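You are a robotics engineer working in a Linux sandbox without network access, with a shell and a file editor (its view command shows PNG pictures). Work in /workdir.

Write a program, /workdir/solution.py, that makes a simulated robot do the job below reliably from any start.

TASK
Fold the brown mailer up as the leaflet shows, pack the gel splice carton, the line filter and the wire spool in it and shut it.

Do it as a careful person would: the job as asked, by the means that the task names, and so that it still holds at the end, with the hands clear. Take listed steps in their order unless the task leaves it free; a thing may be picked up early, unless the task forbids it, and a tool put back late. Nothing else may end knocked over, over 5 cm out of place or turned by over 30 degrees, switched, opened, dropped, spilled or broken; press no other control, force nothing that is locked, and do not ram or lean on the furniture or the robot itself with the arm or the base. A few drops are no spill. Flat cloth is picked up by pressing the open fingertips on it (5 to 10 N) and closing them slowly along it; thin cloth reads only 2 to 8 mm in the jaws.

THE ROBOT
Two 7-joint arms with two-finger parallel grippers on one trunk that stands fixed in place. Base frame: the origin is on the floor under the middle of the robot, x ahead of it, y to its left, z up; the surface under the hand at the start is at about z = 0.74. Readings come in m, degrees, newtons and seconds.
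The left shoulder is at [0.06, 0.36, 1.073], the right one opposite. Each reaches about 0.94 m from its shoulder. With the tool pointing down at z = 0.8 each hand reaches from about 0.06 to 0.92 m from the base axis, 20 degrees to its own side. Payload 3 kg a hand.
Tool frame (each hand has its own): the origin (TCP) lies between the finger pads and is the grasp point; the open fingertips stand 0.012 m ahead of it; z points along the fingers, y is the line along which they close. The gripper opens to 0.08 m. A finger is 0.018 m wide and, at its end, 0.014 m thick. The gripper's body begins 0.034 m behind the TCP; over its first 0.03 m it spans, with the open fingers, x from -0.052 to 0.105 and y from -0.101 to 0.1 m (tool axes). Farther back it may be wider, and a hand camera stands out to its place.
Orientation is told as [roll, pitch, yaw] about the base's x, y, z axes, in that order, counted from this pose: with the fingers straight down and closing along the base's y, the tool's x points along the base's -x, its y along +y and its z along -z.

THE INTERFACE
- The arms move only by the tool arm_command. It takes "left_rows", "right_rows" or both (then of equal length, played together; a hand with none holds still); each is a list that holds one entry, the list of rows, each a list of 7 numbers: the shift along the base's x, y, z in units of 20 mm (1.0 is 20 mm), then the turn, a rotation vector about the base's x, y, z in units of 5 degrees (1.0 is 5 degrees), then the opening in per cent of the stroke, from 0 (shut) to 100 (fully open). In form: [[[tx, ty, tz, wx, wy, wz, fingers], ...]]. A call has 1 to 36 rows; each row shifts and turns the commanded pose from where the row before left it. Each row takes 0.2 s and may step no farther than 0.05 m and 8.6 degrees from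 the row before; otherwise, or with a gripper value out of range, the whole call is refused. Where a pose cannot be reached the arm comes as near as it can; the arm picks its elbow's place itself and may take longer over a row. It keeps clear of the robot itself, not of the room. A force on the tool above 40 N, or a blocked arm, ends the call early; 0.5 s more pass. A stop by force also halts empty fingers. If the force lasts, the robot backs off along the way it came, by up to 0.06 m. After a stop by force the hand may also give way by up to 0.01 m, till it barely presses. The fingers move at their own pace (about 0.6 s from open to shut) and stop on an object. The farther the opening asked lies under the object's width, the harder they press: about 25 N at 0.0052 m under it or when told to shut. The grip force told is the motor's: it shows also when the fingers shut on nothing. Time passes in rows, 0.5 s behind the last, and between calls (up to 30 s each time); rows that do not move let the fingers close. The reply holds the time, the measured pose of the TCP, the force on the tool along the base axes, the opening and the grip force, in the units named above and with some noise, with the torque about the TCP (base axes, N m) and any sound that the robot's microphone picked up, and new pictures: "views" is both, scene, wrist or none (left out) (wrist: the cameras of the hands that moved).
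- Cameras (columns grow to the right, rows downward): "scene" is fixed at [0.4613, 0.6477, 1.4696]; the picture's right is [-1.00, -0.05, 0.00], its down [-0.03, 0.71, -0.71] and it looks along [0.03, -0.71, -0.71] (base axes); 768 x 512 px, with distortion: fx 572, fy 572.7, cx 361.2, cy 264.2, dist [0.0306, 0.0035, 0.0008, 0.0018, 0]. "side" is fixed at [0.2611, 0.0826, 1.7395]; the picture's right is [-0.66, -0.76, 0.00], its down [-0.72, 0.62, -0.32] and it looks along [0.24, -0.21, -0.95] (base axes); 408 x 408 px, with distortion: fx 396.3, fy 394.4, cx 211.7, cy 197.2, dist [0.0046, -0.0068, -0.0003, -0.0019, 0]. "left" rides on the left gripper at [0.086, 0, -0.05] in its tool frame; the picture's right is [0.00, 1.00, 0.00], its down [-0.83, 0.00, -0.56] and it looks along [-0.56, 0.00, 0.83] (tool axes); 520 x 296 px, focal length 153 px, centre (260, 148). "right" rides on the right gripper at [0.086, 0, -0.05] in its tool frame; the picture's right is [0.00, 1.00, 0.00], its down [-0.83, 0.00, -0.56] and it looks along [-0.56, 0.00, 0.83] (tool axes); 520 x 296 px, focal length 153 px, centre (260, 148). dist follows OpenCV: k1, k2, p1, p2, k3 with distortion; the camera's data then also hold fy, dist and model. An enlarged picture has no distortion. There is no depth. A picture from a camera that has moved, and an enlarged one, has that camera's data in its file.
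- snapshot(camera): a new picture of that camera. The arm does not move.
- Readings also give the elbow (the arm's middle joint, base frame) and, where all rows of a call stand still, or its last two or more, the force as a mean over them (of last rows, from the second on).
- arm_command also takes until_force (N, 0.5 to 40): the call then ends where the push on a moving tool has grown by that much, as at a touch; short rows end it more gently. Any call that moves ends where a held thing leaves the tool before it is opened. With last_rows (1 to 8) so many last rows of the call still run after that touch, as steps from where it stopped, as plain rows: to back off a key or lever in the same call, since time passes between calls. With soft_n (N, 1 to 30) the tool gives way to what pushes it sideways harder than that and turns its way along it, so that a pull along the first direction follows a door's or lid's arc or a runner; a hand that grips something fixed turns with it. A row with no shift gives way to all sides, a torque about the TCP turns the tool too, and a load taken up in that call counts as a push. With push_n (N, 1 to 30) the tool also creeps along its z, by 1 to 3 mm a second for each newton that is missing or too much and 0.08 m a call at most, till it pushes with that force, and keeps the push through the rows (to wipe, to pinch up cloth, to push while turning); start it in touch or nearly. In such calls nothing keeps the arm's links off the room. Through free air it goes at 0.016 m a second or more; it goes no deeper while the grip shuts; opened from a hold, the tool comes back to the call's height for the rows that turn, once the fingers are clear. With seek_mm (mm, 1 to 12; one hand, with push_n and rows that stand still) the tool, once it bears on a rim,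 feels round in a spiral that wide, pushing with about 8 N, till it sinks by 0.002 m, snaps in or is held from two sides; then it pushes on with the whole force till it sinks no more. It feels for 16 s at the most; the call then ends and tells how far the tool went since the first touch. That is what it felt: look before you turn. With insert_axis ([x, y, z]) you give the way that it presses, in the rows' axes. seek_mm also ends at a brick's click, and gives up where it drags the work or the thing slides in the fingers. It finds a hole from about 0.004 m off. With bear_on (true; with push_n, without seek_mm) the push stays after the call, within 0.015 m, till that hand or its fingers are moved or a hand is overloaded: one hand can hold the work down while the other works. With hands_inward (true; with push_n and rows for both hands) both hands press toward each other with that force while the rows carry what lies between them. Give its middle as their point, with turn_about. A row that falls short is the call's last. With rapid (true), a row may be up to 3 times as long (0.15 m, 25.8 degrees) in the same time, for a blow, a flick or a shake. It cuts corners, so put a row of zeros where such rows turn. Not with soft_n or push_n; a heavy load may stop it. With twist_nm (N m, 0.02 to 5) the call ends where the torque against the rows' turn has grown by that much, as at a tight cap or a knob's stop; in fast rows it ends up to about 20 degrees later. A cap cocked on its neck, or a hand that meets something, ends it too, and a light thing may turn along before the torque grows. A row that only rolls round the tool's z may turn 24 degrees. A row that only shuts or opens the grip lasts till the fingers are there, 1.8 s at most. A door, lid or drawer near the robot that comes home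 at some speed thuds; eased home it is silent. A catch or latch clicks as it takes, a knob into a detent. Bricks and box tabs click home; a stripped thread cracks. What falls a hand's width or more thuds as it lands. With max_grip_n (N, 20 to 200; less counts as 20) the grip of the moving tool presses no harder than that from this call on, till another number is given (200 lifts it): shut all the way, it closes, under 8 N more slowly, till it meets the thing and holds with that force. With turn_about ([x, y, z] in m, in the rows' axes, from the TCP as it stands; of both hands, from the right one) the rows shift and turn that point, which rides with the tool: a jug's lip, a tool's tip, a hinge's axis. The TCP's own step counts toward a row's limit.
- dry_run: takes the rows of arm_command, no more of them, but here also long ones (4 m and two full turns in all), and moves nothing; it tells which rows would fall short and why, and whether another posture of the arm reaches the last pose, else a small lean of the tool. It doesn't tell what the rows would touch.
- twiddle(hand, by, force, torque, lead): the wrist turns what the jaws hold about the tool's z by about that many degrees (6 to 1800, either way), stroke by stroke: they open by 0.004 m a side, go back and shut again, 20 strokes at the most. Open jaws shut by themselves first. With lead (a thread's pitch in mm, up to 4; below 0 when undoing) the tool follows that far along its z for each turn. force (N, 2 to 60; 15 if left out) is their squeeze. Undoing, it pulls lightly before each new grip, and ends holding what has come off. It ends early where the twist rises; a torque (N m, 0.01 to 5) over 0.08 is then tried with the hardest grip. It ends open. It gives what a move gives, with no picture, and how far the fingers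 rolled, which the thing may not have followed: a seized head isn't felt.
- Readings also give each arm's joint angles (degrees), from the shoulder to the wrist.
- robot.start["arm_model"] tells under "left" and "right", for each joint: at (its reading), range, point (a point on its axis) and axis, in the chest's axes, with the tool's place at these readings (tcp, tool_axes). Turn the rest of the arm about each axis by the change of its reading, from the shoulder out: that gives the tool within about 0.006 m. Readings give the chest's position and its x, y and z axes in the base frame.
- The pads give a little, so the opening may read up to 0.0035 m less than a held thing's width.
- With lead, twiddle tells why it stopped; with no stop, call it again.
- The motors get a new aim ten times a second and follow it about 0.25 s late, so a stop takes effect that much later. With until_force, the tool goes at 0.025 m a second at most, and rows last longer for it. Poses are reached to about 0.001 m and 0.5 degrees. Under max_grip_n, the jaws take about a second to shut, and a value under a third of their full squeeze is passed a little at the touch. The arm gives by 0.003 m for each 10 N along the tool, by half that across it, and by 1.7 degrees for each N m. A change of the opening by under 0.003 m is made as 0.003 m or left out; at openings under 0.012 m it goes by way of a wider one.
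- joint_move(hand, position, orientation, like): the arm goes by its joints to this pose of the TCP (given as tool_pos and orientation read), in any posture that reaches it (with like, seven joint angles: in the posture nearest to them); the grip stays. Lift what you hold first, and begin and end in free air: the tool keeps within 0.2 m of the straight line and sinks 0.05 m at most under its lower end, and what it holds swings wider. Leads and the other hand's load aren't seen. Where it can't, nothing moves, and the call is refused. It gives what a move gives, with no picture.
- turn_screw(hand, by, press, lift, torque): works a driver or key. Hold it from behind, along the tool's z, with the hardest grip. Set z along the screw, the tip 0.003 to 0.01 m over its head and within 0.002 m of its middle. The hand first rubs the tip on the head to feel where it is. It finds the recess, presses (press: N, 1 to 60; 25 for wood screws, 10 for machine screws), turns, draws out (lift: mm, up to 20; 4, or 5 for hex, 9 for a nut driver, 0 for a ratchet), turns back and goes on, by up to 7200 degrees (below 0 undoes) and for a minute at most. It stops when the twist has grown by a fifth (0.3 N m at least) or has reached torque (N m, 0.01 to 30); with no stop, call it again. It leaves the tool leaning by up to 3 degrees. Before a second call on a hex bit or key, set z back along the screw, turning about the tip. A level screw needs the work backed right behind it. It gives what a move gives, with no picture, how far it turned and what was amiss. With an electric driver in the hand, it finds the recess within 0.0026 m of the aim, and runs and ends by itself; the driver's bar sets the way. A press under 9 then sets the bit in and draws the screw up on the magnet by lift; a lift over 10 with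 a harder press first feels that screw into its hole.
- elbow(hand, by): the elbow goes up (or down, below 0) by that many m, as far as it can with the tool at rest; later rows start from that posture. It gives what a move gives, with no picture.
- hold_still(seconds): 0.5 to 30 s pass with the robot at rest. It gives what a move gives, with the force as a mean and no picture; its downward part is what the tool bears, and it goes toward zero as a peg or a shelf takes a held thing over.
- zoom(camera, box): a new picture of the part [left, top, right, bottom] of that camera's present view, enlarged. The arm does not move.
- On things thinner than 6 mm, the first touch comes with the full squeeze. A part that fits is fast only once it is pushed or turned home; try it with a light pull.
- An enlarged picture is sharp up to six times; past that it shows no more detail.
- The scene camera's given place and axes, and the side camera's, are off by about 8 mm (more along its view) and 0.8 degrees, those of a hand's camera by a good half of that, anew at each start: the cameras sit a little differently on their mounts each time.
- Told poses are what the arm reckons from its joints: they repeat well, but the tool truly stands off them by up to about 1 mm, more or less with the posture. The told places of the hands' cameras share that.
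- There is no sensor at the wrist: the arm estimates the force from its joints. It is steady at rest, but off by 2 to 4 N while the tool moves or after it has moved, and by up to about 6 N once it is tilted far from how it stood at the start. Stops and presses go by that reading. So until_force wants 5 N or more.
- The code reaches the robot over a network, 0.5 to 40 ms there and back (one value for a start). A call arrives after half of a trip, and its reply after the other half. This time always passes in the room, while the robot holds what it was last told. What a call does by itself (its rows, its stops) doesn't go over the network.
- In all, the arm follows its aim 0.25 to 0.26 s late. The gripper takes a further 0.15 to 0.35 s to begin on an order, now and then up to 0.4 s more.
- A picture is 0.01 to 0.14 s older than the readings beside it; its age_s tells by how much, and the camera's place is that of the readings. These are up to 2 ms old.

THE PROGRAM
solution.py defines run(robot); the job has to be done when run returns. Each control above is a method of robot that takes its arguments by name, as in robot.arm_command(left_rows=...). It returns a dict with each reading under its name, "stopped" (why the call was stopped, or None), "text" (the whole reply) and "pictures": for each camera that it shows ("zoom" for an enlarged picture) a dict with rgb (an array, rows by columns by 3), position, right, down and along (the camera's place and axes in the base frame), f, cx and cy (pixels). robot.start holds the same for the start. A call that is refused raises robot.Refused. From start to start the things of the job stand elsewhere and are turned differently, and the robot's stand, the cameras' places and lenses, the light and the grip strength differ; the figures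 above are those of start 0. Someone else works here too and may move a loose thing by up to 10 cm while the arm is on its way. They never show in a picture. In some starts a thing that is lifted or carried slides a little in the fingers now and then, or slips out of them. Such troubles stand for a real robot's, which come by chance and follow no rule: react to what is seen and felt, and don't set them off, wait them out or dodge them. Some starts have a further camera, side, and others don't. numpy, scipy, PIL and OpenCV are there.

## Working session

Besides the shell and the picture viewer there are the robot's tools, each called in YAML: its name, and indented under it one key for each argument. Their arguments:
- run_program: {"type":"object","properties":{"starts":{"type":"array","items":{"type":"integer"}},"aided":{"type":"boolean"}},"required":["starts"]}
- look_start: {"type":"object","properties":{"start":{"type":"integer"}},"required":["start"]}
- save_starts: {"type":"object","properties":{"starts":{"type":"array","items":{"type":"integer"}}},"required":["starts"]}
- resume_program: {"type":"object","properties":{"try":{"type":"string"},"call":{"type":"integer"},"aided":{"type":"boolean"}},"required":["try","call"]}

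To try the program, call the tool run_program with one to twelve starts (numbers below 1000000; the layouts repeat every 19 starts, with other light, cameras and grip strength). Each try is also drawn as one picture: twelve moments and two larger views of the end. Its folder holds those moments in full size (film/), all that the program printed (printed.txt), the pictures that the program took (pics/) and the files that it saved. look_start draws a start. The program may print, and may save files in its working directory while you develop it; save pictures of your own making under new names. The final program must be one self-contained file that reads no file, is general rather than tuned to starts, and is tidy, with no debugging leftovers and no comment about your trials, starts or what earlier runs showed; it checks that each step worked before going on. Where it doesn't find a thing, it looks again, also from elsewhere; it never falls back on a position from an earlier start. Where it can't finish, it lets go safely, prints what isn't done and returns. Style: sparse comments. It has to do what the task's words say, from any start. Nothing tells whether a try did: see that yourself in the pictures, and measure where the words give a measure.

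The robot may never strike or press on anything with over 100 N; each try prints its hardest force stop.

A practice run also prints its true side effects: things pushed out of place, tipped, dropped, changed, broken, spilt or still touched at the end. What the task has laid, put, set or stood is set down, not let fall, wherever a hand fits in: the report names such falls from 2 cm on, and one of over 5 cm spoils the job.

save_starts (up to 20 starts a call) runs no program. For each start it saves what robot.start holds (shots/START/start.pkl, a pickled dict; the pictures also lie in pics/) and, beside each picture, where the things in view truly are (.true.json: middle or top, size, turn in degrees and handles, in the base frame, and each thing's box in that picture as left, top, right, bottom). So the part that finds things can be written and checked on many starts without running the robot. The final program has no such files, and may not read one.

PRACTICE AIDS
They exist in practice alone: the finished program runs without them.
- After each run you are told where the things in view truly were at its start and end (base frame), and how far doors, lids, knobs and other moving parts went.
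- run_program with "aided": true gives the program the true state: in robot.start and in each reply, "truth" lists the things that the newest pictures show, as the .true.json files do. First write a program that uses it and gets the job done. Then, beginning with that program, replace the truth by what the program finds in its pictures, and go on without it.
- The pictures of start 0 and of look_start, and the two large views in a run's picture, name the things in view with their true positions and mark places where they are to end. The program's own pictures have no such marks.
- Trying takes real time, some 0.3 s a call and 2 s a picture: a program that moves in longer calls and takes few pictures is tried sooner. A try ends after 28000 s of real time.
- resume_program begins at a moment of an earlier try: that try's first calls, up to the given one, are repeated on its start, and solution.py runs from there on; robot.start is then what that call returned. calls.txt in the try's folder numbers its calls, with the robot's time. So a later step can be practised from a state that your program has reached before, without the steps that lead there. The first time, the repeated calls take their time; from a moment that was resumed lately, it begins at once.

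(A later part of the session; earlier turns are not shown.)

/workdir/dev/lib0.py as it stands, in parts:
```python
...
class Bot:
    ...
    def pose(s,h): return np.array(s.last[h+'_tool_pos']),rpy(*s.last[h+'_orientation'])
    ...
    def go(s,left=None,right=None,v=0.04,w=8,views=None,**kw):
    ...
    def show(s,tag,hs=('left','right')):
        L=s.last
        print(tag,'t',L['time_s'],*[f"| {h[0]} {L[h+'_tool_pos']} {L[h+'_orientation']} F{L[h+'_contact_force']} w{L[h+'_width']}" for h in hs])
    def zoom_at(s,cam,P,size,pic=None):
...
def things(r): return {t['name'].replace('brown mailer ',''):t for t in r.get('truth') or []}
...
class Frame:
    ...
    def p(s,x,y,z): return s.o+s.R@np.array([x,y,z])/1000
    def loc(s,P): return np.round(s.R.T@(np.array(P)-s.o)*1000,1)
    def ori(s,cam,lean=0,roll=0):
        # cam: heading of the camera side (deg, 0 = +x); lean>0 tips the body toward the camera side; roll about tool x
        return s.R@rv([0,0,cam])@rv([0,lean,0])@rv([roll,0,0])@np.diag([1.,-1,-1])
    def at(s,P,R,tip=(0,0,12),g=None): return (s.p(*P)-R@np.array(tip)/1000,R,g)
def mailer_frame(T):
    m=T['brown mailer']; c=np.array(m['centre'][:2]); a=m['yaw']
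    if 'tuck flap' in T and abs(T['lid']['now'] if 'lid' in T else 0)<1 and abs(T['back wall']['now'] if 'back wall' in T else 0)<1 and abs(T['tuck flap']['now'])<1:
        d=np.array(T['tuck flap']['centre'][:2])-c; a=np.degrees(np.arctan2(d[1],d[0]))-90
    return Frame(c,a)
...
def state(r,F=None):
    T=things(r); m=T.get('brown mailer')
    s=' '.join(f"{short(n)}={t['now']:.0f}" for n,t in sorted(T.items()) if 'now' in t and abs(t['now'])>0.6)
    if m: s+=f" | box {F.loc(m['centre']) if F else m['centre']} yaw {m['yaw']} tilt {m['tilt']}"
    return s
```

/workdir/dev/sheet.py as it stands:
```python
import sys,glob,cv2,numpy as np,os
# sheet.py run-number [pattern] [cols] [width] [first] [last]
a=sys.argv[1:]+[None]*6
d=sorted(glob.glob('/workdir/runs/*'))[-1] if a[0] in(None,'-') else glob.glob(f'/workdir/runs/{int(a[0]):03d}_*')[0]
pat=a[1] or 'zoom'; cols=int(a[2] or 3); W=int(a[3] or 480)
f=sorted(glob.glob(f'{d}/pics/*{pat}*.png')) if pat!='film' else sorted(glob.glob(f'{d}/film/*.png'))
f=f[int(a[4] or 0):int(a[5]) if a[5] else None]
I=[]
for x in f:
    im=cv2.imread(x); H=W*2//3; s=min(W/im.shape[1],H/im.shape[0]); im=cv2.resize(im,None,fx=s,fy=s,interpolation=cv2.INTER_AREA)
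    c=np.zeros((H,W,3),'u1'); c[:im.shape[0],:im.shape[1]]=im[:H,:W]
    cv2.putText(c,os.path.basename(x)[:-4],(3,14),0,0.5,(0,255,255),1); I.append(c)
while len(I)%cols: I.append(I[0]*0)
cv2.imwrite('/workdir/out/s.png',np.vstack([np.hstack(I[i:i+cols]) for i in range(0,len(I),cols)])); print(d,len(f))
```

run_program:
  starts: [4]
  aided: true

```text
start 4: the program ran to its end; ended at 33 s after 23 calls; force stops 0; side effects: mailer is still touched; picture: runs/007_start4/film.png
truly, at the start (base frame, m): brown mailer middle [0.464, 0.012, 0.741], turned -88.0 degrees; gel splice carton middle [0.421, -0.313, 0.748], turned -17.0 degrees; brown mailer inside top [0.468, 0.012, 0.743], turned -88.0 degrees; line filter middle [0.62, -0.296, 0.749], turned -141.0 degrees; wire spool middle [0.692, 0.205, 0.748], turned -13.0 degrees; brown mailer left lid wing middle [0.629, 0.118, 0.741], turned to 0.0 degrees (shut 90.0, open 0.0); brown mailer left back ear middle [0.544, 0.122, 0.741], turned to 0.0 degrees (shut 90.0, open 0.0); brown mailer right inner wall middle [0.469, -0.183, 0.741], turned to -0.0 degrees (shut 90.0, open 0.0); brown mailer left inner wall middle [0.458, 0.207, 0.741], turned to -0.0 degrees (shut 90.0, open 0.0); brown mailer left wall top middle [0.459, 0.171, 0.741], turned to -0.0 degrees (shut 90.0, open 0.0); brown mailer lid middle [0.632, 0.017, 0.741], turned to -0.0 degrees (shut 90.0, open 0.0); leaflet middle [0.918, 0.078, 0.873], turned -87.0 degrees; brown mailer left outer wall middle [0.46, 0.134, 0.741], turned to -0.0 degrees (shut 90.0, open 0.0); brown mailer tuck flap middle [0.712, 0.019, 0.741], turned to -0.0 degrees (shut 90.0, open 0.0); brown mailer right wall top middle [0.468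, -0.147, 0.741], turned to -0.0 degrees (shut 90.0, open 0.0); splice tray middle [0.685, 0.475, 0.745], turned -1.0 degrees
truly, at the end (base frame, m): brown mailer middle [0.464, 0.012, 0.741], turned -88.0 degrees; gel splice carton middle [0.421, -0.313, 0.748], turned -17.0 degrees; brown mailer inside top [0.468, 0.012, 0.743], turned -88.0 degrees; line filter middle [0.62, -0.296, 0.749], turned -141.0 degrees; wire spool middle [0.692, 0.205, 0.748], turned -13.0 degrees; brown mailer front wall middle [0.379, 0.009, 0.742], turned to 0.6 degrees (shut 90.0, open 0.0); brown mailer back wall middle [0.549, 0.014, 0.741], turned to 0.0 degrees (shut 90.0, open 0.0); brown mailer right front ear middle [0.383, -0.099, 0.742], turned to 0.0 degrees (shut 90.0, open 0.0); brown mailer right outer wall middle [0.467, -0.11, 0.741], turned to 0.0 degrees (shut 90.0, open 0.0); brown mailer left outer wall middle [0.46, 0.134, 0.741], turned to 0.0 degrees (shut 90.0, open 0.0); brown mailer right back ear middle [0.55, -0.094, 0.742], turned to 0.0 degrees (shut 90.0, open 0.0); brown mailer left back ear middle [0.544, 0.122, 0.742], turned to 0.0 degrees (shut 90.0, open 0.0); brown mailer left front ear middle [0.377, 0.117, 0.742], turned to 0.0 degrees (shut 90.0, open 0.0); brown mailer lid middle [0.632, 0.017, 0.742], turned to -0.0 degrees (shut 90.0, open 0.0); brown mailer right wall top middle [0.468, -0.147, 0.742], turned to -0.0 degrees (shut 90.0, open 0.0); brown mailer left wall top middle [0.459, 0.17, 0.742], turned to -0.0 degrees (shut 90.0, open 0.0)
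truly, parts that move: brown mailer left lid wing turns from 90 (shut) to 0 (open) degrees: 0 at the start, 0 to 0 on the way, 0 at the end; brown mailer left back ear turns from 90 (shut) to 0 (open) degrees: 0 at the start, 0 to 0 on the way, 0 at the end; brown mailer right inner wall turns from 90 (shut) to 0 (open) degrees: -0 at the start, -0 to -0 on the way, -0 at the end; brown mailer left inner wall turns from 90 (shut) to 0 (open) degrees: -0 at the start, -0 to -0 on the way, -0 at the end; brown mailer left wall top turns from 90 (shut) to 0 (open) degrees: -0 at the start, -0 to -0 on the way, -0 at the end; brown mailer lid turns from 90 (shut) to 0 (open) degrees: -0 at the start, -0 to -0 on the way, -0 at the end; brown mailer left outer wall turns from 90 (shut) to 0 (open) degrees: -0 at the start, -0 to -0 on the way, 0 at the end; brown mailer tuck flap turns from 90 (shut) to 0 (open) degrees: -0 at the start, -0 to -0 on the way, -0 at the end
d t 8.1 | l [0.4814, 0.0117, 0.7571] [0.1, -23.4, -179.4] F[1.6, 1.9, 21.3] w0.0 | r [0.3294, -0.0267, 0.7532] [0.0, -0.1, 1.5] F[0.0, 0.1, 0.1] w0.0
f t 9.4 | l [0.4814, 0.0117, 0.7571] [0.1, -23.4, -179.4] F[1.7, 1.9, 21.1] w0.0 | r [0.3381, -0.0263, 0.7536] [0.0, -0.1, 1.5] F[-4.5, -0.1, 0.1] w0.0
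20 [-0.5, 0.0, -0.3] [  35.1 -122.1   35.4]  | box [0. 0. 1.] yaw -88.0 tilt 0
40 [-0.4, 0.7, -0.1] [  35.2 -113.6   51.7]  | box [0. 0. 1.] yaw -88.0 tilt 0
45 [-1.4, 1.5, -1.3] [  35.4 -105.7   51.6]  | box [0. 0. 1.] yaw -88.0 tilt 0
rel [-0.8, 0.7, 1.7] [  35.1 -121.7   20.7]  | box [0. 0. 1.] yaw -88.0 tilt 0
70 [-1.8, 1.9, -1.2] [ 35.  -86.9  55.3]  | box [0. 0. 1.] yaw -88.0 tilt 0
rel [0.1, 0.8, 0.4] [  34.9 -118.9   30.2]  | box [0. 0. 1.] yaw -88.0 tilt 0
90 [-1.2, 0.1, 0.4] [ 35.  -67.4  58.3]  | box [0. 0. 1.] yaw -88.0 tilt 0
rel [-0.9, 0.5, 0.6] [  34.3 -119.4   30.6]  | box [0. 0. 1.] yaw -88.0 tilt 0
110 [-3.2, 1.7, 0.9] [ 35.  -47.3  54.5]  | box [0. 0. 1.] yaw -88.0 tilt 0
rel [-0.6, 0.2, 1.7] [  35.  -119.    30.3]  | box [0. 0. 1.] yaw -88.0 tilt 0
```

```bash
cd /workdir; python3 dev/sheet.py - zoom 4 360
```

```text
/workdir/runs/007_start4 10
```

View /workdir/out/s.png

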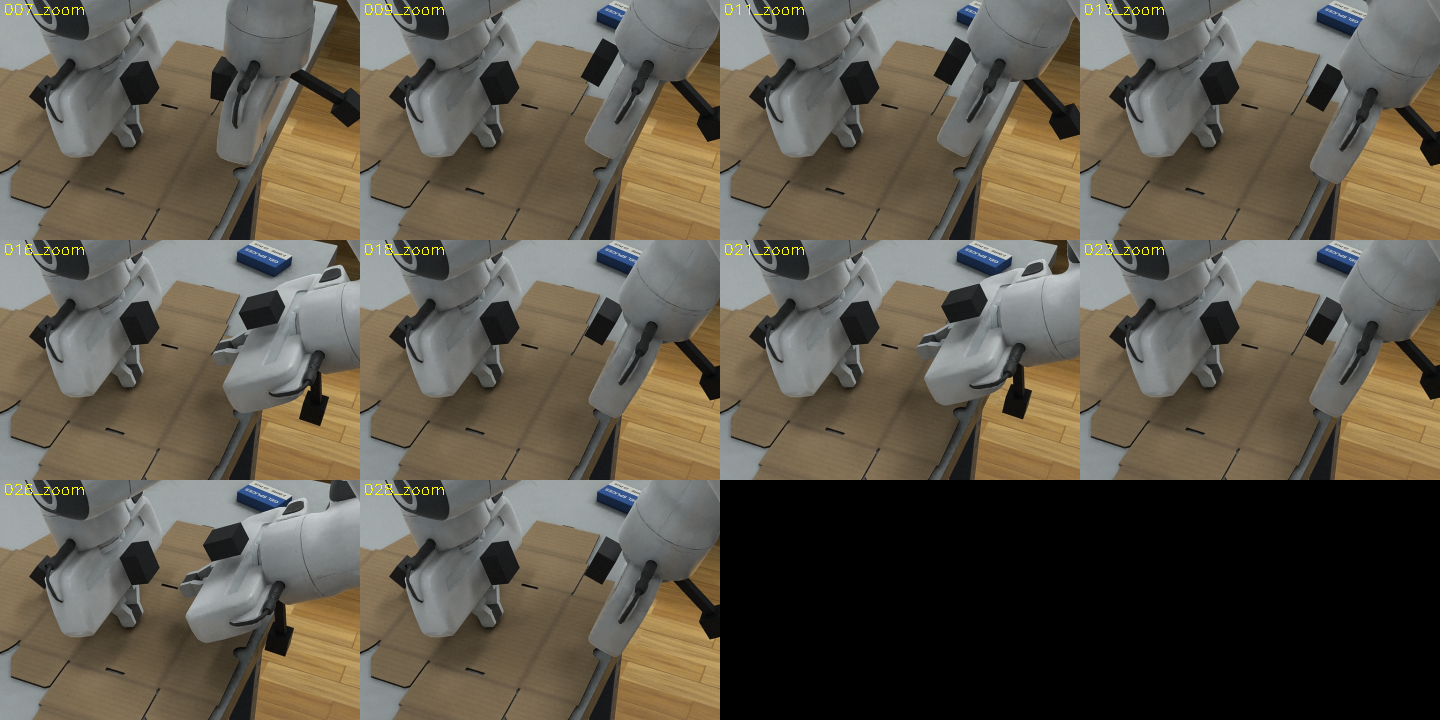

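```bash
cd /workdir; cat > dev/e3.py <<'E'
def run(robot):
    b=Bot(robot); T=things(robot.start); F=mailer_frame(T)
    RL=F.ori(89,24); RR=F.ori(-90,0)
    b.go(left=[F.at((-120,15,200),F.ori(180),g=0),F.at((0,15,100),RL),F.at((0,15,12),RL)],right=[F.at((35,-135,150),RR,g=0),F.at((35,-132,5),RR)])
    b.go(left=[(None,)]*8,push_n=25,bear_on=True); b.show('d')
    def arc(a,r,x=35,dz=0): return (x,-51.5-r*np.cos(np.radians(a)),dz+r*np.sin(np.radians(a)))
    def look(tag):
        b.zoom_at('scene',F.p(0,-60,30),0.3); print(tag,b.last['right_contact_force'],F.loc(b.pose('right')[0]),state(b.zl,F))
        return things(b.zl).get('front wall',{}).get('now',-1)
    def P(a,r,lean,dz=0): return F.at(arc(a,r,dz=dz),F.ori(-90,lean),tip=(-9,0,12))
    for lean,r,z in((0,64.5,-0.2),(0,63,-0.2),(-4,63,-0.2),(4,63,1),(-10,62,-0.2)):
        b.go(right=[P(0,70,lean,5),P(0,70,lean,z),P(0,68,lean,z),P(0,66,lean,z),P(0,r,lean,z),(None,)]); print((lean,r,z),b.last['right_contact_force'],F.loc(b.pose('right')[0]))
        b.go(right=[P(a,r,lean,z) for a in (1,2,4,6,9,12,15,20)])
        if look('20')>10: break
        b.go(right=[P(15,75,lean)])
    else: return
    b.go(right=[P(a,r,a-20) for a in (25,30,35,40)]); look('40')
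    b.go(right=[P(a,r,20) for a,r in ((38,67),(34,66),(30,60),(40,58),(45,58))]); look('45')
    b.go(right=[P(a,58,20) for a in (35,25,15,10)]); look('rel')
    for top in (70,90,110):
        b.go(right=[P(a,58,min(a,60)) for a in range(20,top+1,10)]); look(top)
        b.go(right=[P(a,58,min(a,60)) for a in range(top,19,-10)]); look('rel')
E
cat dev/lib0.py dev/e3.py > solution.py
```

```text
(no output)
```

run_program:
  starts: [4]
  aided: true

```text
start 4: the program ran to its end; ended at 28 s after 22 calls; force stops 2, the hardest at 40 N; side effects: mailer is still touched; picture: runs/008_start4/film.png
truly, at the start (base frame, m): brown mailer middle [0.464, 0.012, 0.741], turned -88.0 degrees; gel splice carton middle [0.421, -0.313, 0.748], turned -17.0 degrees; brown mailer inside top [0.468, 0.012, 0.743], turned -88.0 degrees; line filter middle [0.62, -0.296, 0.749], turned -141.0 degrees; wire spool middle [0.692, 0.205, 0.748], turned -13.0 degrees; brown mailer left lid wing middle [0.629, 0.118, 0.741], turned to 0.0 degrees (shut 90.0, open 0.0); brown mailer left back ear middle [0.544, 0.122, 0.741], turned to 0.0 degrees (shut 90.0, open 0.0); brown mailer right inner wall middle [0.469, -0.183, 0.741], turned to -0.0 degrees (shut 90.0, open 0.0); brown mailer left inner wall middle [0.458, 0.207, 0.741], turned to -0.0 degrees (shut 90.0, open 0.0); brown mailer left wall top middle [0.459, 0.171, 0.741], turned to -0.0 degrees (shut 90.0, open 0.0); brown mailer lid middle [0.632, 0.017, 0.741], turned to -0.0 degrees (shut 90.0, open 0.0); leaflet middle [0.918, 0.078, 0.873], turned -87.0 degrees; brown mailer left outer wall middle [0.46, 0.134, 0.741], turned to -0.0 degrees (shut 90.0, open 0.0); brown mailer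 tuck flap middle [0.712, 0.019, 0.741], turned to -0.0 degrees (shut 90.0, open 0.0); brown mailer right wall top middle [0.468, -0.147, 0.741], turned to -0.0 degrees (shut 90.0, open 0.0); splice tray middle [0.685, 0.475, 0.745], turned -1.0 degrees
truly, at the end (base frame, m): brown mailer middle [0.468, 0.011, 0.741], turned -88.0 degrees; gel splice carton middle [0.421, -0.313, 0.748], turned -17.0 degrees; brown mailer inside top [0.472, 0.012, 0.743], turned -88.0 degrees; line filter middle [0.62, -0.296, 0.749], turned -141.0 degrees; wire spool middle [0.692, 0.205, 0.748], turned -13.0 degrees; brown mailer front wall middle [0.384, 0.008, 0.742], turned to 1.1 degrees (shut 90.0, open 0.0); brown mailer back wall middle [0.553, 0.015, 0.741], turned to -0.0 degrees (shut 90.0, open 0.0); brown mailer right front ear middle [0.389, -0.1, 0.742], turned to 0.0 degrees (shut 90.0, open 0.0); brown mailer right outer wall middle [0.473, -0.11, 0.742], turned to 0.0 degrees (shut 90.0, open 0.0); brown mailer left outer wall middle [0.463, 0.133, 0.742], turned to 0.0 degrees (shut 90.0, open 0.0); brown mailer right back ear middle [0.556, -0.092, 0.742], turned to 0.0 degrees (shut 90.0, open 0.0); brown mailer left back ear middle [0.547, 0.123, 0.742], turned to 0.0 degrees (shut 90.0, open 0.0); brown mailer left front ear middle [0.38, 0.115, 0.742], turned to 0.0 degrees (shut 90.0, open 0.0); brown mailer lid middle [0.636, 0.019, 0.741], turned to 0.0 degrees (shut 90.0, open 0.0); brown mailer right wall top middle [0.475, -0.147, 0.742], turned to -0.0 degrees (shut 90.0, open 0.0); brown mailer left wall top middle [0.461, 0.17, 0.742], turned to -0.0 degrees (shut 90.0, open 0.0)
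truly, parts that move: brown mailer left lid wing turns from 90 (shut) to 0 (open) degrees: 0 at the start, 0 to 0 on the way, 0 at the end; brown mailer left back ear turns from 90 (shut) to 0 (open) degrees: 0 at the start, 0 to 0 on the way, 0 at the end; brown mailer right inner wall turns from 90 (shut) to 0 (open) degrees: -0 at the start, -0 to -0 on the way, -0 at the end; brown mailer left inner wall turns from 90 (shut) to 0 (open) degrees: -0 at the start, -0 to -0 on the way, -0 at the end; brown mailer left wall top turns from 90 (shut) to 0 (open) degrees: -0 at the start, -0 to -0 on the way, -0 at the end; brown mailer lid turns from 90 (shut) to 0 (open) degrees: -0 at the start, -0 to -0 on the way, 0 at the end; brown mailer left outer wall turns from 90 (shut) to 0 (open) degrees: -0 at the start, -0 to -0 on the way, 0 at the end; brown mailer tuck flap turns from 90 (shut) to 0 (open) degrees: -0 at the start, -0 to -0 on the way, -0 at the end
d t 8.1 | l [0.4812, 0.0118, 0.757] [0.1, -23.4, -179.3] F[1.5, 3.8, 26.5] w0.0 | r [0.332, -0.0268, 0.7568] [0.0, -0.1, 1.8] F[-1.0, -0.3, 1.2] w0.0
(0, 64.5, -0.2) [-5.1, -1.8, 4.0] [  35.1 -127.    12.3]
20 [-1.3, 0.3, 0.2] [  35.5 -121.6   33.9]  | box [0. 0. 1.] yaw -88.0 tilt 0
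STOP stopped in row 4 (right hand): the force on the tool passed its limit 
(0, 63, -0.2) [-1.0, -0.4, 0.7] [  35.4 -131.5   13. ]
20 [-0.3, -0.6, -1.3] [  35.  -119.2   32.6] FW=1 | box [0.1 3.  1. ] yaw -88.0 tilt 0
(-4, 63, -0.2) [-4.4, -1.2, 3.1] [  34.4 -123.3   13.1]
20 [-0.1, -0.6, -0.3] [  34.7 -118.4   33.3] FW=1 | box [0.1 4.  1. ] yaw -88.0 tilt 0
STOP stopped in row 5 (right hand): the force on the tool passed its limit 
(4, 63, 1) [0.1, 0.2, 0.8] [  35.  -130.9   12.6]
20 [-0.7, -0.2, -1.6] [  34.8 -120.6   33.9] FW=1 | box [0.1 4.  1. ] yaw -88.0 tilt 0
   !! right hand out of reach, approached as far as the arm can: row 2 (row 2: the arm would meet the other arm; short by 0.003 m and 4.0 degrees)
(-10, 62, -0.2) [-0.2, -1.3, 1.9] [  35.1 -129.3   20.8]
   !! right hand out of reach, approached as far as the arm can: row 1 (row 1: the arm would meet the other arm; short by 0.011 m and 4.0 degrees)
20 [-0.6, -1.2, 1.2] [  34.9 -129.4   21. ] FW=1 | box [1.1 4.  1. ] yaw -88.0 tilt 0
   !! right hand out of reach, approached as far as the arm can: row 1 (row 1: the arm would meet the other arm; short by 0.012 m and 4.0 degrees)
```

```bash
cd /workdir; cat > dev/e4.py <<'E'
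def run(robot):
    b=Bot(robot); T=things(robot.start); F=mailer_frame(T)
    def look(tag):
        b.zoom_at('right',b.pose('right')[0],0.1); t=things(b.zl); print(tag,b.last['right_contact_force'],F.loc(b.pose('right')[0]),b.last['right_width'],b.last['right_grasp_force'],t.get('front wall',{}).get('now'),state(b.zl,F))
    RL=F.ori(180,24)
    b.go(left=[F.at((-120,-5,200),F.ori(180),g=0),F.at((-70,-5,100),RL),F.at((-70,-5,12),RL)])
    b.go(left=[(None,)]*8,push_n=25,bear_on=True); b.show('d')
    def arc(a,r,x=60,dz=0): return (x,-51.5-r*np.cos(np.radians(a)),dz+r*np.sin(np.radians(a)))
    def P(a,r,lean,roll,dz=0,g=100): return F.at(arc(a,r,dz=dz),F.ori(0,lean,roll),tip=(8.5*(lean>0),40,11.6),g=g)
    b.go(right=[F.at((100,-80,150),F.ori(0),g=100)])
    for lean,roll,r,z in((20,-5,64.5,0.5),(0,-5,64.5,0.8)):
        b.go(right=[P(0,69,lean,roll,20),P(0,69,lean,roll,4)]); b.go(right=[P(0,69,lean,roll,z)],v=0.001); look('down')
        b.go(right=[P(0,r,lean,roll,z)],v=0.001); look('in')
        for a in (1,2,4,8,14):
            b.go(right=[P(a,r,lean,roll,z)],v=0.003); look(a)
        b.go(right=[P(14,75,lean,roll,z)])
E
cat dev/lib0.py dev/e4.py > solution.py
```

```text
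(no output)
```

run_program:
  starts: [4]
  aided: true

```text
start 4: the program ran to its end; ended at 28 s after 35 calls; force stops 0; side effects: mailer is still touched; picture: runs/009_start4/film.png
truly, at the start (base frame, m): brown mailer middle [0.464, 0.012, 0.741], turned -88.0 degrees; gel splice carton middle [0.421, -0.313, 0.748], turned -17.0 degrees; brown mailer inside top [0.468, 0.012, 0.743], turned -88.0 degrees; line filter middle [0.62, -0.296, 0.749], turned -141.0 degrees; wire spool middle [0.692, 0.205, 0.748], turned -13.0 degrees; brown mailer left lid wing middle [0.629, 0.118, 0.741], turned to 0.0 degrees (shut 90.0, open 0.0); brown mailer left back ear middle [0.544, 0.122, 0.741], turned to 0.0 degrees (shut 90.0, open 0.0); brown mailer right inner wall middle [0.469, -0.183, 0.741], turned to -0.0 degrees (shut 90.0, open 0.0); brown mailer left inner wall middle [0.458, 0.207, 0.741], turned to -0.0 degrees (shut 90.0, open 0.0); brown mailer left wall top middle [0.459, 0.171, 0.741], turned to -0.0 degrees (shut 90.0, open 0.0); brown mailer lid middle [0.632, 0.017, 0.741], turned to -0.0 degrees (shut 90.0, open 0.0); leaflet middle [0.918, 0.078, 0.873], turned -87.0 degrees; brown mailer left outer wall middle [0.46, 0.134, 0.741], turned to -0.0 degrees (shut 90.0, open 0.0); brown mailer tuck flap middle [0.712, 0.019, 0.741], turned to -0.0 degrees (shut 90.0, open 0.0); brown mailer right wall top middle [0.468, -0.147, 0.741], turned to -0.0 degrees (shut 90.0, open 0.0); splice tray middle [0.685, 0.475, 0.745], turned -1.0 degrees
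truly, at the end (base frame, m): brown mailer middle [0.468, 0.011, 0.741], turned -87.0 degrees; gel splice carton middle [0.421, -0.313, 0.748], turned -17.0 degrees; brown mailer inside top [0.472, 0.011, 0.743], turned -87.0 degrees; line filter middle [0.62, -0.296, 0.749], turned -141.0 degrees; wire spool middle [0.692, 0.205, 0.748], turned -13.0 degrees; brown mailer left outer wall middle [0.461, 0.133, 0.742], turned to 0.1 degrees (shut 90.0, open 0.0); brown mailer right front ear middle [0.391, -0.101, 0.742], turned to 0.1 degrees (shut 90.0, open 0.0); brown mailer front wall middle [0.384, 0.006, 0.742], turned to 0.1 degrees (shut 90.0, open 0.0); brown mailer left front ear middle [0.379, 0.113, 0.742], turned to 0.1 degrees (shut 90.0, open 0.0); brown mailer left wall top middle [0.459, 0.169, 0.742], turned to -0.0 degrees (shut 90.0, open 0.0); brown mailer left back ear middle [0.546, 0.123, 0.742], turned to 0.0 degrees (shut 90.0, open 0.0); brown mailer right outer wall middle [0.475, -0.111, 0.742], turned to 0.1 degrees (shut 90.0, open 0.0); brown mailer back wall middle [0.553, 0.015, 0.741], turned to 0.0 degrees (shut 90.0, open 0.0); brown mailer left inner wall middle [0.457, 0.205, 0.742], turned to -0.0 degrees (shut 90.0, open 0.0); brown mailer right wall top middle [0.477, -0.148, 0.742], turned to -0.0 degrees (shut 90.0, open 0.0); brown mailer right inner wall middle [0.479, -0.184, 0.742], turned to -0.0 degrees (shut 90.0, open 0.0)
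truly, parts that move: brown mailer left lid wing turns from 90 (shut) to 0 (open) degrees: 0 at the start, 0 to 0 on the way, 0 at the end; brown mailer left back ear turns from 90 (shut) to 0 (open) degrees: 0 at the start, 0 to 0 on the way, 0 at the end; brown mailer right inner wall turns from 90 (shut) to 0 (open) degrees: -0 at the start, -0 to -0 on the way, -0 at the end; brown mailer left inner wall turns from 90 (shut) to 0 (open) degrees: -0 at the start, -0 to -0 on the way, -0 at the end; brown mailer left wall top turns from 90 (shut) to 0 (open) degrees: -0 at the start, -0 to -0 on the way, -0 at the end; brown mailer lid turns from 90 (shut) to 0 (open) degrees: -0 at the start, -0 to -0 on the way, -0 at the end; brown mailer left outer wall turns from 90 (shut) to 0 (open) degrees: -0 at the start, -0 to 0.1 on the way, 0.1 at the end; brown mailer tuck flap turns from 90 (shut) to 0 (open) degrees: -0 at the start, -0 to -0 on the way, -0 at the end
d t 6.3 | l [0.4576, 0.0833, 0.7571] [0.3, -23.7, -88.3] F[-3.1, 5.6, 25.1] w0.0 | r [0.5546, -0.3752, 1.0224] [0.1, -0.1, 0.0] F[-1.0, -0.9, 0.2] w0.0801
down [-8.6, -4.0, 22.1] [ 56.  -79.9  19.1] 0.079 0.0 0.1  | box [1. 1. 1.] yaw -88.0 tilt 0
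in [-15.3, -5.7, 25.4] [ 56.3 -79.   19.3] 0.0781 0.1 0.1  | box [1. 1. 1.] yaw -88.0 tilt 0
1 [-14.0, -4.8, 23.2] [ 56.3 -78.6  19.4] 0.0781 0.1 0.1  | box [1. 1. 1.] yaw -88.0 tilt 0
2 [-12.9, -4.5, 20.6] [ 56.1 -78.4  19.3] 0.0783 0.1 0.1  | box [1.1 2.  1. ] yaw -88.0 tilt 0
4 [-11.9, -4.5, 15.7] [ 56.3 -77.8  19.7] 0.0785 0.1 0.1  | box [1.1 2.  1. ] yaw -88.0 tilt 0
8 [-3.8, -4.4, 3.7] [ 56.1 -75.6  20.8] 0.0796 0.1 0.1  | box [1.1 2.  1. ] yaw -88.0 tilt 0
14 [-0.4, -0.7, -2.0] [ 56.  -73.7  26.7] 0.0801 0.0 0.1  | box [1.1 2.  1. ] yaw -88.0 tilt 0
down [-8.4, -7.3, 23.9] [ 60.7 -79.7  17.2] 0.0788 0.0 0.1  | box [1.1 3.  1. ] yaw -88.0 tilt 0
in [-15.6, -6.5, 27.6] [ 60.8 -78.6  17.2] 0.0779 0.0 0.1  | box [1.1 3.  1. ] yaw -87.0 tilt 0
1 [-14.0, -6.8, 24.2] [ 61.  -77.7  17.3] 0.0781 0.1 0.1  | box [1.1 4.  1. ] yaw -87.0 tilt 0
2 [-13.1, -6.3, 22.0] [ 61.  -77.6  17.4] 0.0783 0.1 0.1  | box [1.1 4.  1. ] yaw -87.0 tilt 0
4 [-11.2, -5.1, 17.1] [ 61.  -77.5  17.7] 0.0785 0.0 0.1  | box [1.1 4.  1. ] yaw -87.0 tilt 0
8 [-7.2, -1.8, 6.2] [ 61.2 -77.3  19.1] 0.0792 0.0 0.1  | box [1.1 4.  1. ] yaw -87.0 tilt 0
14 [-1.8, -0.4, 0.4] [ 61.2 -74.1  24.2] 0.0801 0.1 0.1  | box [1.1 4.  1. ] yaw -87.0 tilt 0
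```

```bash
cd /workdir; python3 dev/sheet.py - zoom 4 360 0 8
```

```text
/workdir/runs/009_start4 8
```

View /workdir/out/s.png

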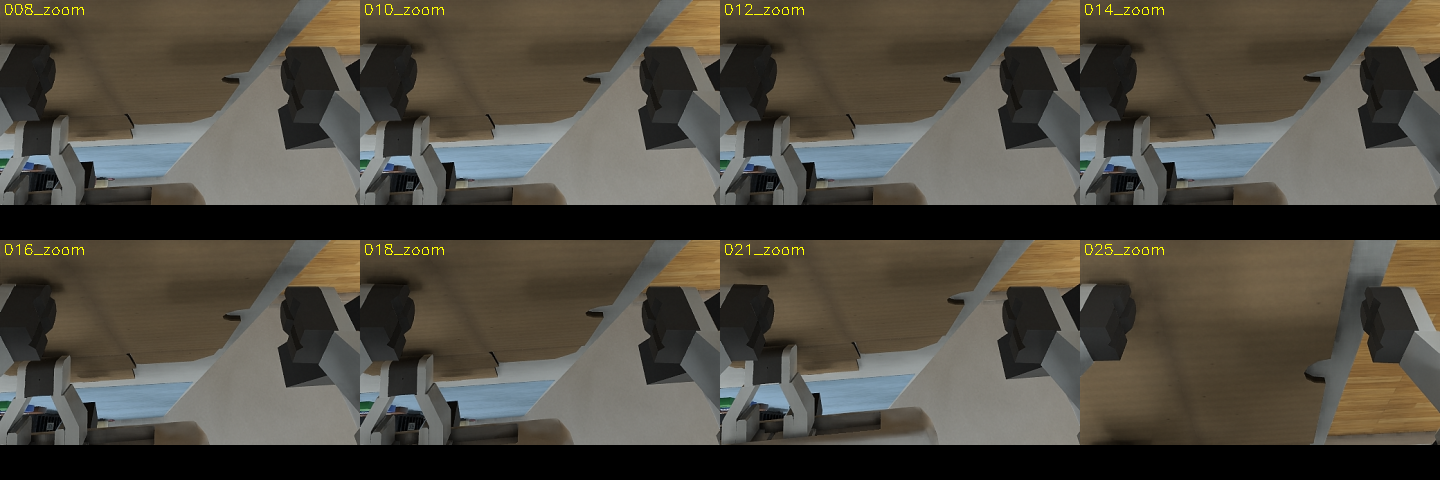

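```bash
cd /workdir; sed -i 's/((20,-5,64.5,0.5),(0,-5,64.5,0.8))/((20,4,64.5,1.0),(0,4,64.5,1.5))/' dev/e4.py; cat dev/lib0.py dev/e4.py > solution.py
```

```text
(no output)
```

run_program:
  starts: [4]
  aided: true

```text
start 4: the program ran to its end; ended at 28 s after 35 calls; force stops 0; side effects: mailer is still touched; picture: runs/010_start4/film.png
truly, at the start (base frame, m): brown mailer middle [0.464, 0.012, 0.741], turned -88.0 degrees; gel splice carton middle [0.421, -0.313, 0.748], turned -17.0 degrees; brown mailer inside top [0.468, 0.012, 0.743], turned -88.0 degrees; line filter middle [0.62, -0.296, 0.749], turned -141.0 degrees; wire spool middle [0.692, 0.205, 0.748], turned -13.0 degrees; brown mailer left lid wing middle [0.629, 0.118, 0.741], turned to 0.0 degrees (shut 90.0, open 0.0); brown mailer left back ear middle [0.544, 0.122, 0.741], turned to 0.0 degrees (shut 90.0, open 0.0); brown mailer right inner wall middle [0.469, -0.183, 0.741], turned to -0.0 degrees (shut 90.0, open 0.0); brown mailer left inner wall middle [0.458, 0.207, 0.741], turned to -0.0 degrees (shut 90.0, open 0.0); brown mailer left wall top middle [0.459, 0.171, 0.741], turned to -0.0 degrees (shut 90.0, open 0.0); brown mailer lid middle [0.632, 0.017, 0.741], turned to -0.0 degrees (shut 90.0, open 0.0); leaflet middle [0.918, 0.078, 0.873], turned -87.0 degrees; brown mailer left outer wall middle [0.46, 0.134, 0.741], turned to -0.0 degrees (shut 90.0, open 0.0); brown mailer tuck flap middle [0.712, 0.019, 0.741], turned to -0.0 degrees (shut 90.0, open 0.0); brown mailer right wall top middle [0.468, -0.147, 0.741], turned to -0.0 degrees (shut 90.0, open 0.0); splice tray middle [0.685, 0.475, 0.745], turned -1.0 degrees
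truly, at the end (base frame, m): brown mailer middle [0.466, 0.01, 0.741], turned -88.0 degrees; gel splice carton middle [0.421, -0.313, 0.748], turned -17.0 degrees; brown mailer inside top [0.47, 0.01, 0.743], turned -88.0 degrees; line filter middle [0.62, -0.296, 0.749], turned -141.0 degrees; wire spool middle [0.692, 0.205, 0.748], turned -13.0 degrees; brown mailer left outer wall middle [0.462, 0.132, 0.742], turned to 0.1 degrees (shut 90.0, open 0.0); brown mailer right front ear middle [0.386, -0.1, 0.742], turned to -0.0 degrees (shut 90.0, open 0.0); brown mailer front wall middle [0.381, 0.007, 0.742], turned to 0.2 degrees (shut 90.0, open 0.0); brown mailer left wall top middle [0.46, 0.169, 0.742], turned to -0.0 degrees (shut 90.0, open 0.0); brown mailer left front ear middle [0.379, 0.115, 0.742], turned to 0.0 degrees (shut 90.0, open 0.0); brown mailer left back ear middle [0.546, 0.12, 0.742], turned to 0.0 degrees (shut 90.0, open 0.0); brown mailer right outer wall middle [0.47, -0.112, 0.742], turned to 0.0 degrees (shut 90.0, open 0.0); brown mailer back wall middle [0.551, 0.013, 0.742], turned to 0.0 degrees (shut 90.0, open 0.0); brown mailer left inner wall middle [0.459, 0.205, 0.742], turned to -0.0 degrees (shut 90.0, open 0.0); brown mailer right wall top middle [0.471, -0.149, 0.742], turned to -0.0 degrees (shut 90.0, open 0.0); brown mailer right inner wall middle [0.472, -0.185, 0.742], turned to -0.0 degrees (shut 90.0, open 0.0)
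truly, parts that move: brown mailer left lid wing turns from 90 (shut) to 0 (open) degrees: 0 at the start, 0 to 0 on the way, 0 at the end; brown mailer left back ear turns from 90 (shut) to 0 (open) degrees: 0 at the start, 0 to 0 on the way, 0 at the end; brown mailer right inner wall turns from 90 (shut) to 0 (open) degrees: -0 at the start, -0 to -0 on the way, -0 at the end; brown mailer left inner wall turns from 90 (shut) to 0 (open) degrees: -0 at the start, -0 to -0 on the way, -0 at the end; brown mailer left wall top turns from 90 (shut) to 0 (open) degrees: -0 at the start, -0 to -0 on the way, -0 at the end; brown mailer lid turns from 90 (shut) to 0 (open) degrees: -0 at the start, -0 to -0 on the way, -0 at the end; brown mailer left outer wall turns from 90 (shut) to 0 (open) degrees: -0 at the start, -0 to 0.1 on the way, 0.1 at the end; brown mailer tuck flap turns from 90 (shut) to 0 (open) degrees: -0 at the start, -0 to -0 on the way, -0 at the end
d t 6.3 | l [0.4577, 0.0833, 0.7571] [0.5, -23.7, -88.6] F[-3.8, 5.8, 24.9] w0.0 | r [0.5546, -0.3751, 1.0224] [0.1, -0.1, 0.0] F[-0.4, -0.7, 0.0] w0.0801
down [-1.7, 0.1, 0.0] [ 57.3 -81.4  18.3] 0.0801 0.1 0.0  | box [2.  0.9 1. ] yaw -88.0 tilt 0
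in [-2.6, -2.3, 2.1] [ 57.7 -78.4  18. ] 0.0801 0.1 0.0  | box [2.  0.9 1. ] yaw -88.0 tilt 0
1 [-2.9, -1.1, -0.9] [ 57.3 -77.5  18.4] 0.0801 0.1 0.0  | box [2.  0.9 1. ] yaw -88.0 tilt 0
2 [-0.2, -0.7, -2.0] [ 57.5 -77.7  19.7] 0.0801 0.1 0.0  | box [2.  0.9 1. ] yaw -88.0 tilt 0
4 [-0.9, -0.5, -1.8] [ 58.2 -76.5  22. ] 0.0801 0.1 0.1  | box [2.  0.9 1. ] yaw -88.0 tilt 0
8 [-0.1, -0.9, -1.7] [ 57.8 -77.2  26.6] 0.0801 0.1 0.1  | box [2.  0.9 1. ] yaw -88.0 tilt 0
14 [-2.4, -0.4, -2.0] [ 57.6 -75.7  33.3] 0.0801 0.0 0.1  | box [2.  0.9 1. ] yaw -88.0 tilt 0
down [0.1, -0.5, 1.7] [ 61.3 -82.1  16.2] 0.0801 0.1 0.1  | box [2.  0.9 1. ] yaw -88.0 tilt 0
in [-0.2, -0.2, -0.2] [ 60.9 -77.6  16.5] 0.0801 0.0 0.1  | box [2.  0.9 1. ] yaw -88.0 tilt 0
1 [-0.1, -0.2, -0.2] [ 61.  -77.6  16.4] 0.0801 0.1 0.1  | box [2.  0.9 1. ] yaw -88.0 tilt 0
2 [-1.2, -0.2, -0.3] [ 61.  -77.7  18.4] 0.0801 0.2 0.2  | box [2.1 1.9 1. ] yaw -88.0 tilt 0
4 [-1.0, -0.9, -0.9] [ 60.7 -77.1  20.5] 0.0801 0.0 0.2  | box [2.1 1.9 1. ] yaw -88.0 tilt 0
8 [-1.4, -1.0, -1.9] [ 61.2 -76.4  25.1] 0.0801 0.0 0.2  | box [2.1 1.9 1. ] yaw -88.0 tilt 0
14 [-0.3, 0.1, -0.2] [ 60.9 -75.5  31.1] 0.0801 0.2 0.2  | box [2.1 1.9 1. ] yaw -88.0 tilt 0
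```

```bash
cd /workdir; cat > dev/e4.py <<'E'
def run(robot):
    b=Bot(robot); T=things(robot.start); F=mailer_frame(T)
    def frc(): return np.round(F.R.T@np.array(b.last['right_contact_force']),1)
    def look(tag):
        b.zoom_at('right',b.pose('right')[0],0.12); t=things(b.zl); a=t.get('front wall',{}).get('now',-1); print(tag,frc(),F.loc(b.pose('right')[0]),b.last['right_width'],a,state(b.zl,F)); return a
    RL=F.ori(180,24)
    b.go(left=[F.at((-120,-5,200),F.ori(180),g=0),F.at((-70,-5,100),RL),F.at((-70,-5,12),RL),F.at((-70,-5,6),RL)])
    b.go(left=[(None,)]*8,push_n=30,bear_on=True); b.show('d')
    def arc(a,r,x=60,dz=0): return (x,-51.5-r*np.cos(np.radians(a)),dz+r*np.sin(np.radians(a)))
    def P(a,r,lean,roll,dz=0,g=100): return F.at(arc(a,r,dz=dz),F.ori(0,lean,roll),tip=(8.5*(lean>0),40,11.6),g=g)
    b.go(right=[F.at((100,-80,150),F.ori(0),g=100)])
    for lean,roll in((20,4),(0,4)):
        b.go(right=[P(0,68,lean,roll,20),P(0,68,lean,roll,5)]); b.go(right=[P(0,68,lean,roll,-3)],v=0.001,until_force=5)
        z=F.loc(b.pose('right')[0]-P(0,68,lean,roll,0)[0]+F.o)[2]; print('table',z,frc()); z+=0.3
        r=68
        while r>58 and frc()[1]>-9:
            r-=1.5; b.go(right=[P(0,r,lean,roll,z)]); print('   ',r,frc(),F.loc(b.pose('right')[0]))
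        for a in (2,4,8,14):
            b.go(right=[P(a,r,lean,roll,z)],v=0.003); a=look(a)
        if a>8: return
        b.go(right=[P(14,75,lean,roll,z)])
E
cat dev/lib0.py dev/e4.py > solution.py
```

```text
(no output)
```

run_program:
  starts: [4]
  aided: true

```text
start 4: the program ran to its end; ended at 35 s after 39 calls; force stops 0; side effects: mailer is still touched; picture: runs/011_start4/film.png
truly, at the start (base frame, m): brown mailer middle [0.464, 0.012, 0.741], turned -88.0 degrees; gel splice carton middle [0.421, -0.313, 0.748], turned -17.0 degrees; brown mailer inside top [0.468, 0.012, 0.743], turned -88.0 degrees; line filter middle [0.62, -0.296, 0.749], turned -141.0 degrees; wire spool middle [0.692, 0.205, 0.748], turned -13.0 degrees; brown mailer left lid wing middle [0.629, 0.118, 0.741], turned to 0.0 degrees (shut 90.0, open 0.0); brown mailer left back ear middle [0.544, 0.122, 0.741], turned to 0.0 degrees (shut 90.0, open 0.0); brown mailer right inner wall middle [0.469, -0.183, 0.741], turned to -0.0 degrees (shut 90.0, open 0.0); brown mailer left inner wall middle [0.458, 0.207, 0.741], turned to -0.0 degrees (shut 90.0, open 0.0); brown mailer left wall top middle [0.459, 0.171, 0.741], turned to -0.0 degrees (shut 90.0, open 0.0); brown mailer lid middle [0.632, 0.017, 0.741], turned to -0.0 degrees (shut 90.0, open 0.0); leaflet middle [0.918, 0.078, 0.873], turned -87.0 degrees; brown mailer left outer wall middle [0.46, 0.134, 0.741], turned to -0.0 degrees (shut 90.0, open 0.0); brown mailer tuck flap middle [0.712, 0.019, 0.741], turned to -0.0 degrees (shut 90.0, open 0.0); brown mailer right wall top middle [0.468, -0.147, 0.741], turned to -0.0 degrees (shut 90.0, open 0.0); splice tray middle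 [0.685, 0.475, 0.745], turned -1.0 degrees
truly, at the end (base frame, m): brown mailer middle [0.47, 0.01, 0.741], turned -86.0 degrees; gel splice carton middle [0.421, -0.313, 0.748], turned -17.0 degrees; brown mailer inside top [0.474, 0.01, 0.743], turned -86.0 degrees; line filter middle [0.62, -0.296, 0.749], turned -141.0 degrees; wire spool middle [0.692, 0.205, 0.748], turned -13.0 degrees; brown mailer left outer wall middle [0.461, 0.131, 0.742], turned to 0.1 degrees (shut 90.0, open 0.0); brown mailer right front ear middle [0.395, -0.104, 0.742], turned to 0.0 degrees (shut 90.0, open 0.0); brown mailer front wall middle [0.386, 0.004, 0.742], turned to 0.0 degrees (shut 90.0, open 0.0); brown mailer left wall top middle [0.459, 0.168, 0.742], turned to -0.0 degrees (shut 90.0, open 0.0); brown mailer left front ear middle [0.379, 0.111, 0.741], turned to 0.0 degrees (shut 90.0, open 0.0); brown mailer left back ear middle [0.546, 0.123, 0.742], turned to 0.0 degrees (shut 90.0, open 0.0); brown mailer back wall middle [0.555, 0.016, 0.742], turned to 0.0 degrees (shut 90.0, open 0.0); brown mailer right outer wall middle [0.479, -0.112, 0.742], turned to 0.0 degrees (shut 90.0, open 0.0); brown mailer left inner wall middle [0.456, 0.204, 0.742], turned to -0.0 degrees (shut 90.0, open 0.0); brown mailer right wall top middle [0.482, -0.149, 0.742], turned to -0.0 degrees (shut 90.0, open 0.0); brown mailer right inner wall middle [0.485, -0.185, 0.742], turned to -0.0 degrees (shut 90.0, open 0.0)
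truly, parts that move: brown mailer left lid wing turns from 90 (shut) to 0 (open) degrees: 0 at the start, 0 to 0 on the way, 0 at the end; brown mailer left back ear turns from 90 (shut) to 0 (open) degrees: 0 at the start, 0 to 0 on the way, 0 at the end; brown mailer right inner wall turns from 90 (shut) to 0 (open) degrees: -0 at the start, -0 to -0 on the way, -0 at the end; brown mailer left inner wall turns from 90 (shut) to 0 (open) degrees: -0 at the start, -0 to -0 on the way, -0 at the end; brown mailer left wall top turns from 90 (shut) to 0 (open) degrees: -0 at the start, -0 to -0 on the way, -0 at the end; brown mailer lid turns from 90 (shut) to 0 (open) degrees: -0 at the start, -0 to -0 on the way, -0 at the end; brown mailer left outer wall turns from 90 (shut) to 0 (open) degrees: -0 at the start, -0 to 0.1 on the way, 0.1 at the end; brown mailer tuck flap turns from 90 (shut) to 0 (open) degrees: -0 at the start, -0 to -0 on the way, -0 at the end
d t 6.5 | l [0.4579, 0.0859, 0.7571] [0.3, -23.6, -88.3] F[-5.4, 7.0, 29.0] w0.0 | r [0.5545, -0.3752, 1.0225] [0.1, -0.1, 0.0] F[-1.0, -0.3, 0.5] w0.0801
STOP stopped in row 7 (right hand): the force on the tool changed by as muc
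table 1.3 [ 0.5 -1.  -0.5]
    66.5 [ 0.8 -2.1  0.6] [ 57.3 -77.9  18.3]
    65.0 [ 1.7 -2.7  1.6] [ 57.2 -77.8  18.1]
    63.5 [ 2.5 -6.   2. ] [ 56.9 -77.1  18. ]
    62.0 [ 3.5 -7.2  1.4] [ 57.2 -76.6  18.2]
    60.5 [ 3.5 -6.6  0.4] [ 58.2 -75.2  18. ]
    59.0 [ 3.6 -8.6  2.1] [ 57.9 -74.4  17.8]
    57.5 [ 5.8 -9.4  1.6] [ 58.3 -73.5  17.7]
2 [ 4.7 -8.2 -1.3] [ 58.7 -72.8  19.1] 0.0801 1.1 FW=1 | box [1.1 4.  1. ] yaw -87.0 tilt 0
4 [ 1.5 -1.7 -1.2] [ 57.3 -69.   21.8] 0.0801 0.9 FW=1 | box [2.2 5.9 1. ] yaw -86.0 tilt 0
8 [ 1.1 -1.4 -0.8] [ 56.8 -68.7  26.1] 0.0801 0.9 FW=1 | box [2.2 5.9 1. ] yaw -86.0 tilt 0
14 [ 0.6 -1.2 -0.4] [ 57.4 -67.5  31.2] 0.0801 0.9 FW=1 | box [2.2 5.9 1. ] yaw -86.0 tilt 0
STOP stopped in row 6 (right hand): the force on the tool changed by as muc
table 1.6 [ 0.1 -0.8  0.8]
    66.5 [-0.4 -0.9 -0.2] [ 60.1 -78.4  16.2]
    65.0 [-0.1 -1.6  0.8] [ 59.9 -76.6  16.7]
    63.5 [ 0.5 -1.5 -0.1] [ 60.6 -75.6  16.8]
    62.0 [ 0.5 -0.9 -0.5] [ 59.8 -73.6  16.7]
    60.5 [ 0.2 -1.6  0.1] [ 60.2 -72.7  16.8]
    59.0 [ 2.  -3.4  0.8] [ 60.5 -71.4  16.3]
    57.5 [ 1.1 -5.9  0.2] [ 60.5 -70.9  16.3]
2 [ 0.5 -6.  -1.1] [ 60.8 -70.6  17.8] 0.0801 2.3 FW=2 | box [2.2 5.9 1. ] yaw -86.0 tilt 0
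4 [ 4.1 -4.9 -1.6] [ 60.6 -70.4  19.5] 0.0801 3.8 FW=4 | box [2.2 5.9 1. ] yaw -86.0 tilt 0
8 [ 2.  -3.5 -1.7] [ 60.9 -70.4  23.1] 0.0801 6.6 FW=7 | box [2.2 5.9 1. ] yaw -86.0 tilt 0
14 [ 0.4 -1.2 -1.1] [ 60.  -67.9  30.8] 0.0801 0.0  | box [2.2 5.9 1. ] yaw -86.0 tilt 0
```

```bash
cd /workdir; cat > dev/e5.py <<'E'
def run(robot):
    b=Bot(robot); T=things(robot.start); F=mailer_frame(T)
    def frc(): return np.round(F.R.T@np.array(b.last['right_contact_force']),1)
    def look(tag):
        b.zoom_at('right',b.pose('right')[0],0.14); t=things(b.zl); a=t.get('front wall',{}).get('now',-1); print(tag,frc(),F.loc(b.pose('right')[0]),b.last['right_width'],b.last['right_grasp_force'],a,state(b.zl,F)); return a
    b.go(left=[F.at((-250,-5,300),F.ori(90+180),g=0)],right=[F.at((30,-80,150),F.ori(0),g=100)])
    X=30
    def P(w,roll,z,y=-27): return F.at((X,y,z),F.ori(0,0,-roll),tip=(0,-w/2-12,12),g=w/0.8)
    b.go(right=[P(80,-2,20),P(80,-2,6)]); b.go(right=[P(80,-2,0)],v=0.001,until_force=5); look('touch')
    b.go(right=[P(80,-1.2,-3)],v=0.001); look('press')
    b.go(right=[P(77,-1.2,-3)]); look('77')
    b.go(right=[P(74,-1.2,-3)]); look('74')
    for roll,w in((1,74),(4,74),(8,74),(12,71),(18,71),(24,68),(30,68),(36,65)):
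        b.go(right=[P(w,roll,-3)],w=2); look((roll,w))
    b.go(right=[P(80,36,-3)]); b.go(right=[P(80,36,-3)]); look('open')
    b.go(right=[P(80,36,5,-40),P(80,36,40,-80),P(80,20,80,-80)]); look('away')
    robot.hold_still(seconds=10); look('later')
E
cat dev/lib0.py dev/e5.py > solution.py
```

```text
(no output)
```

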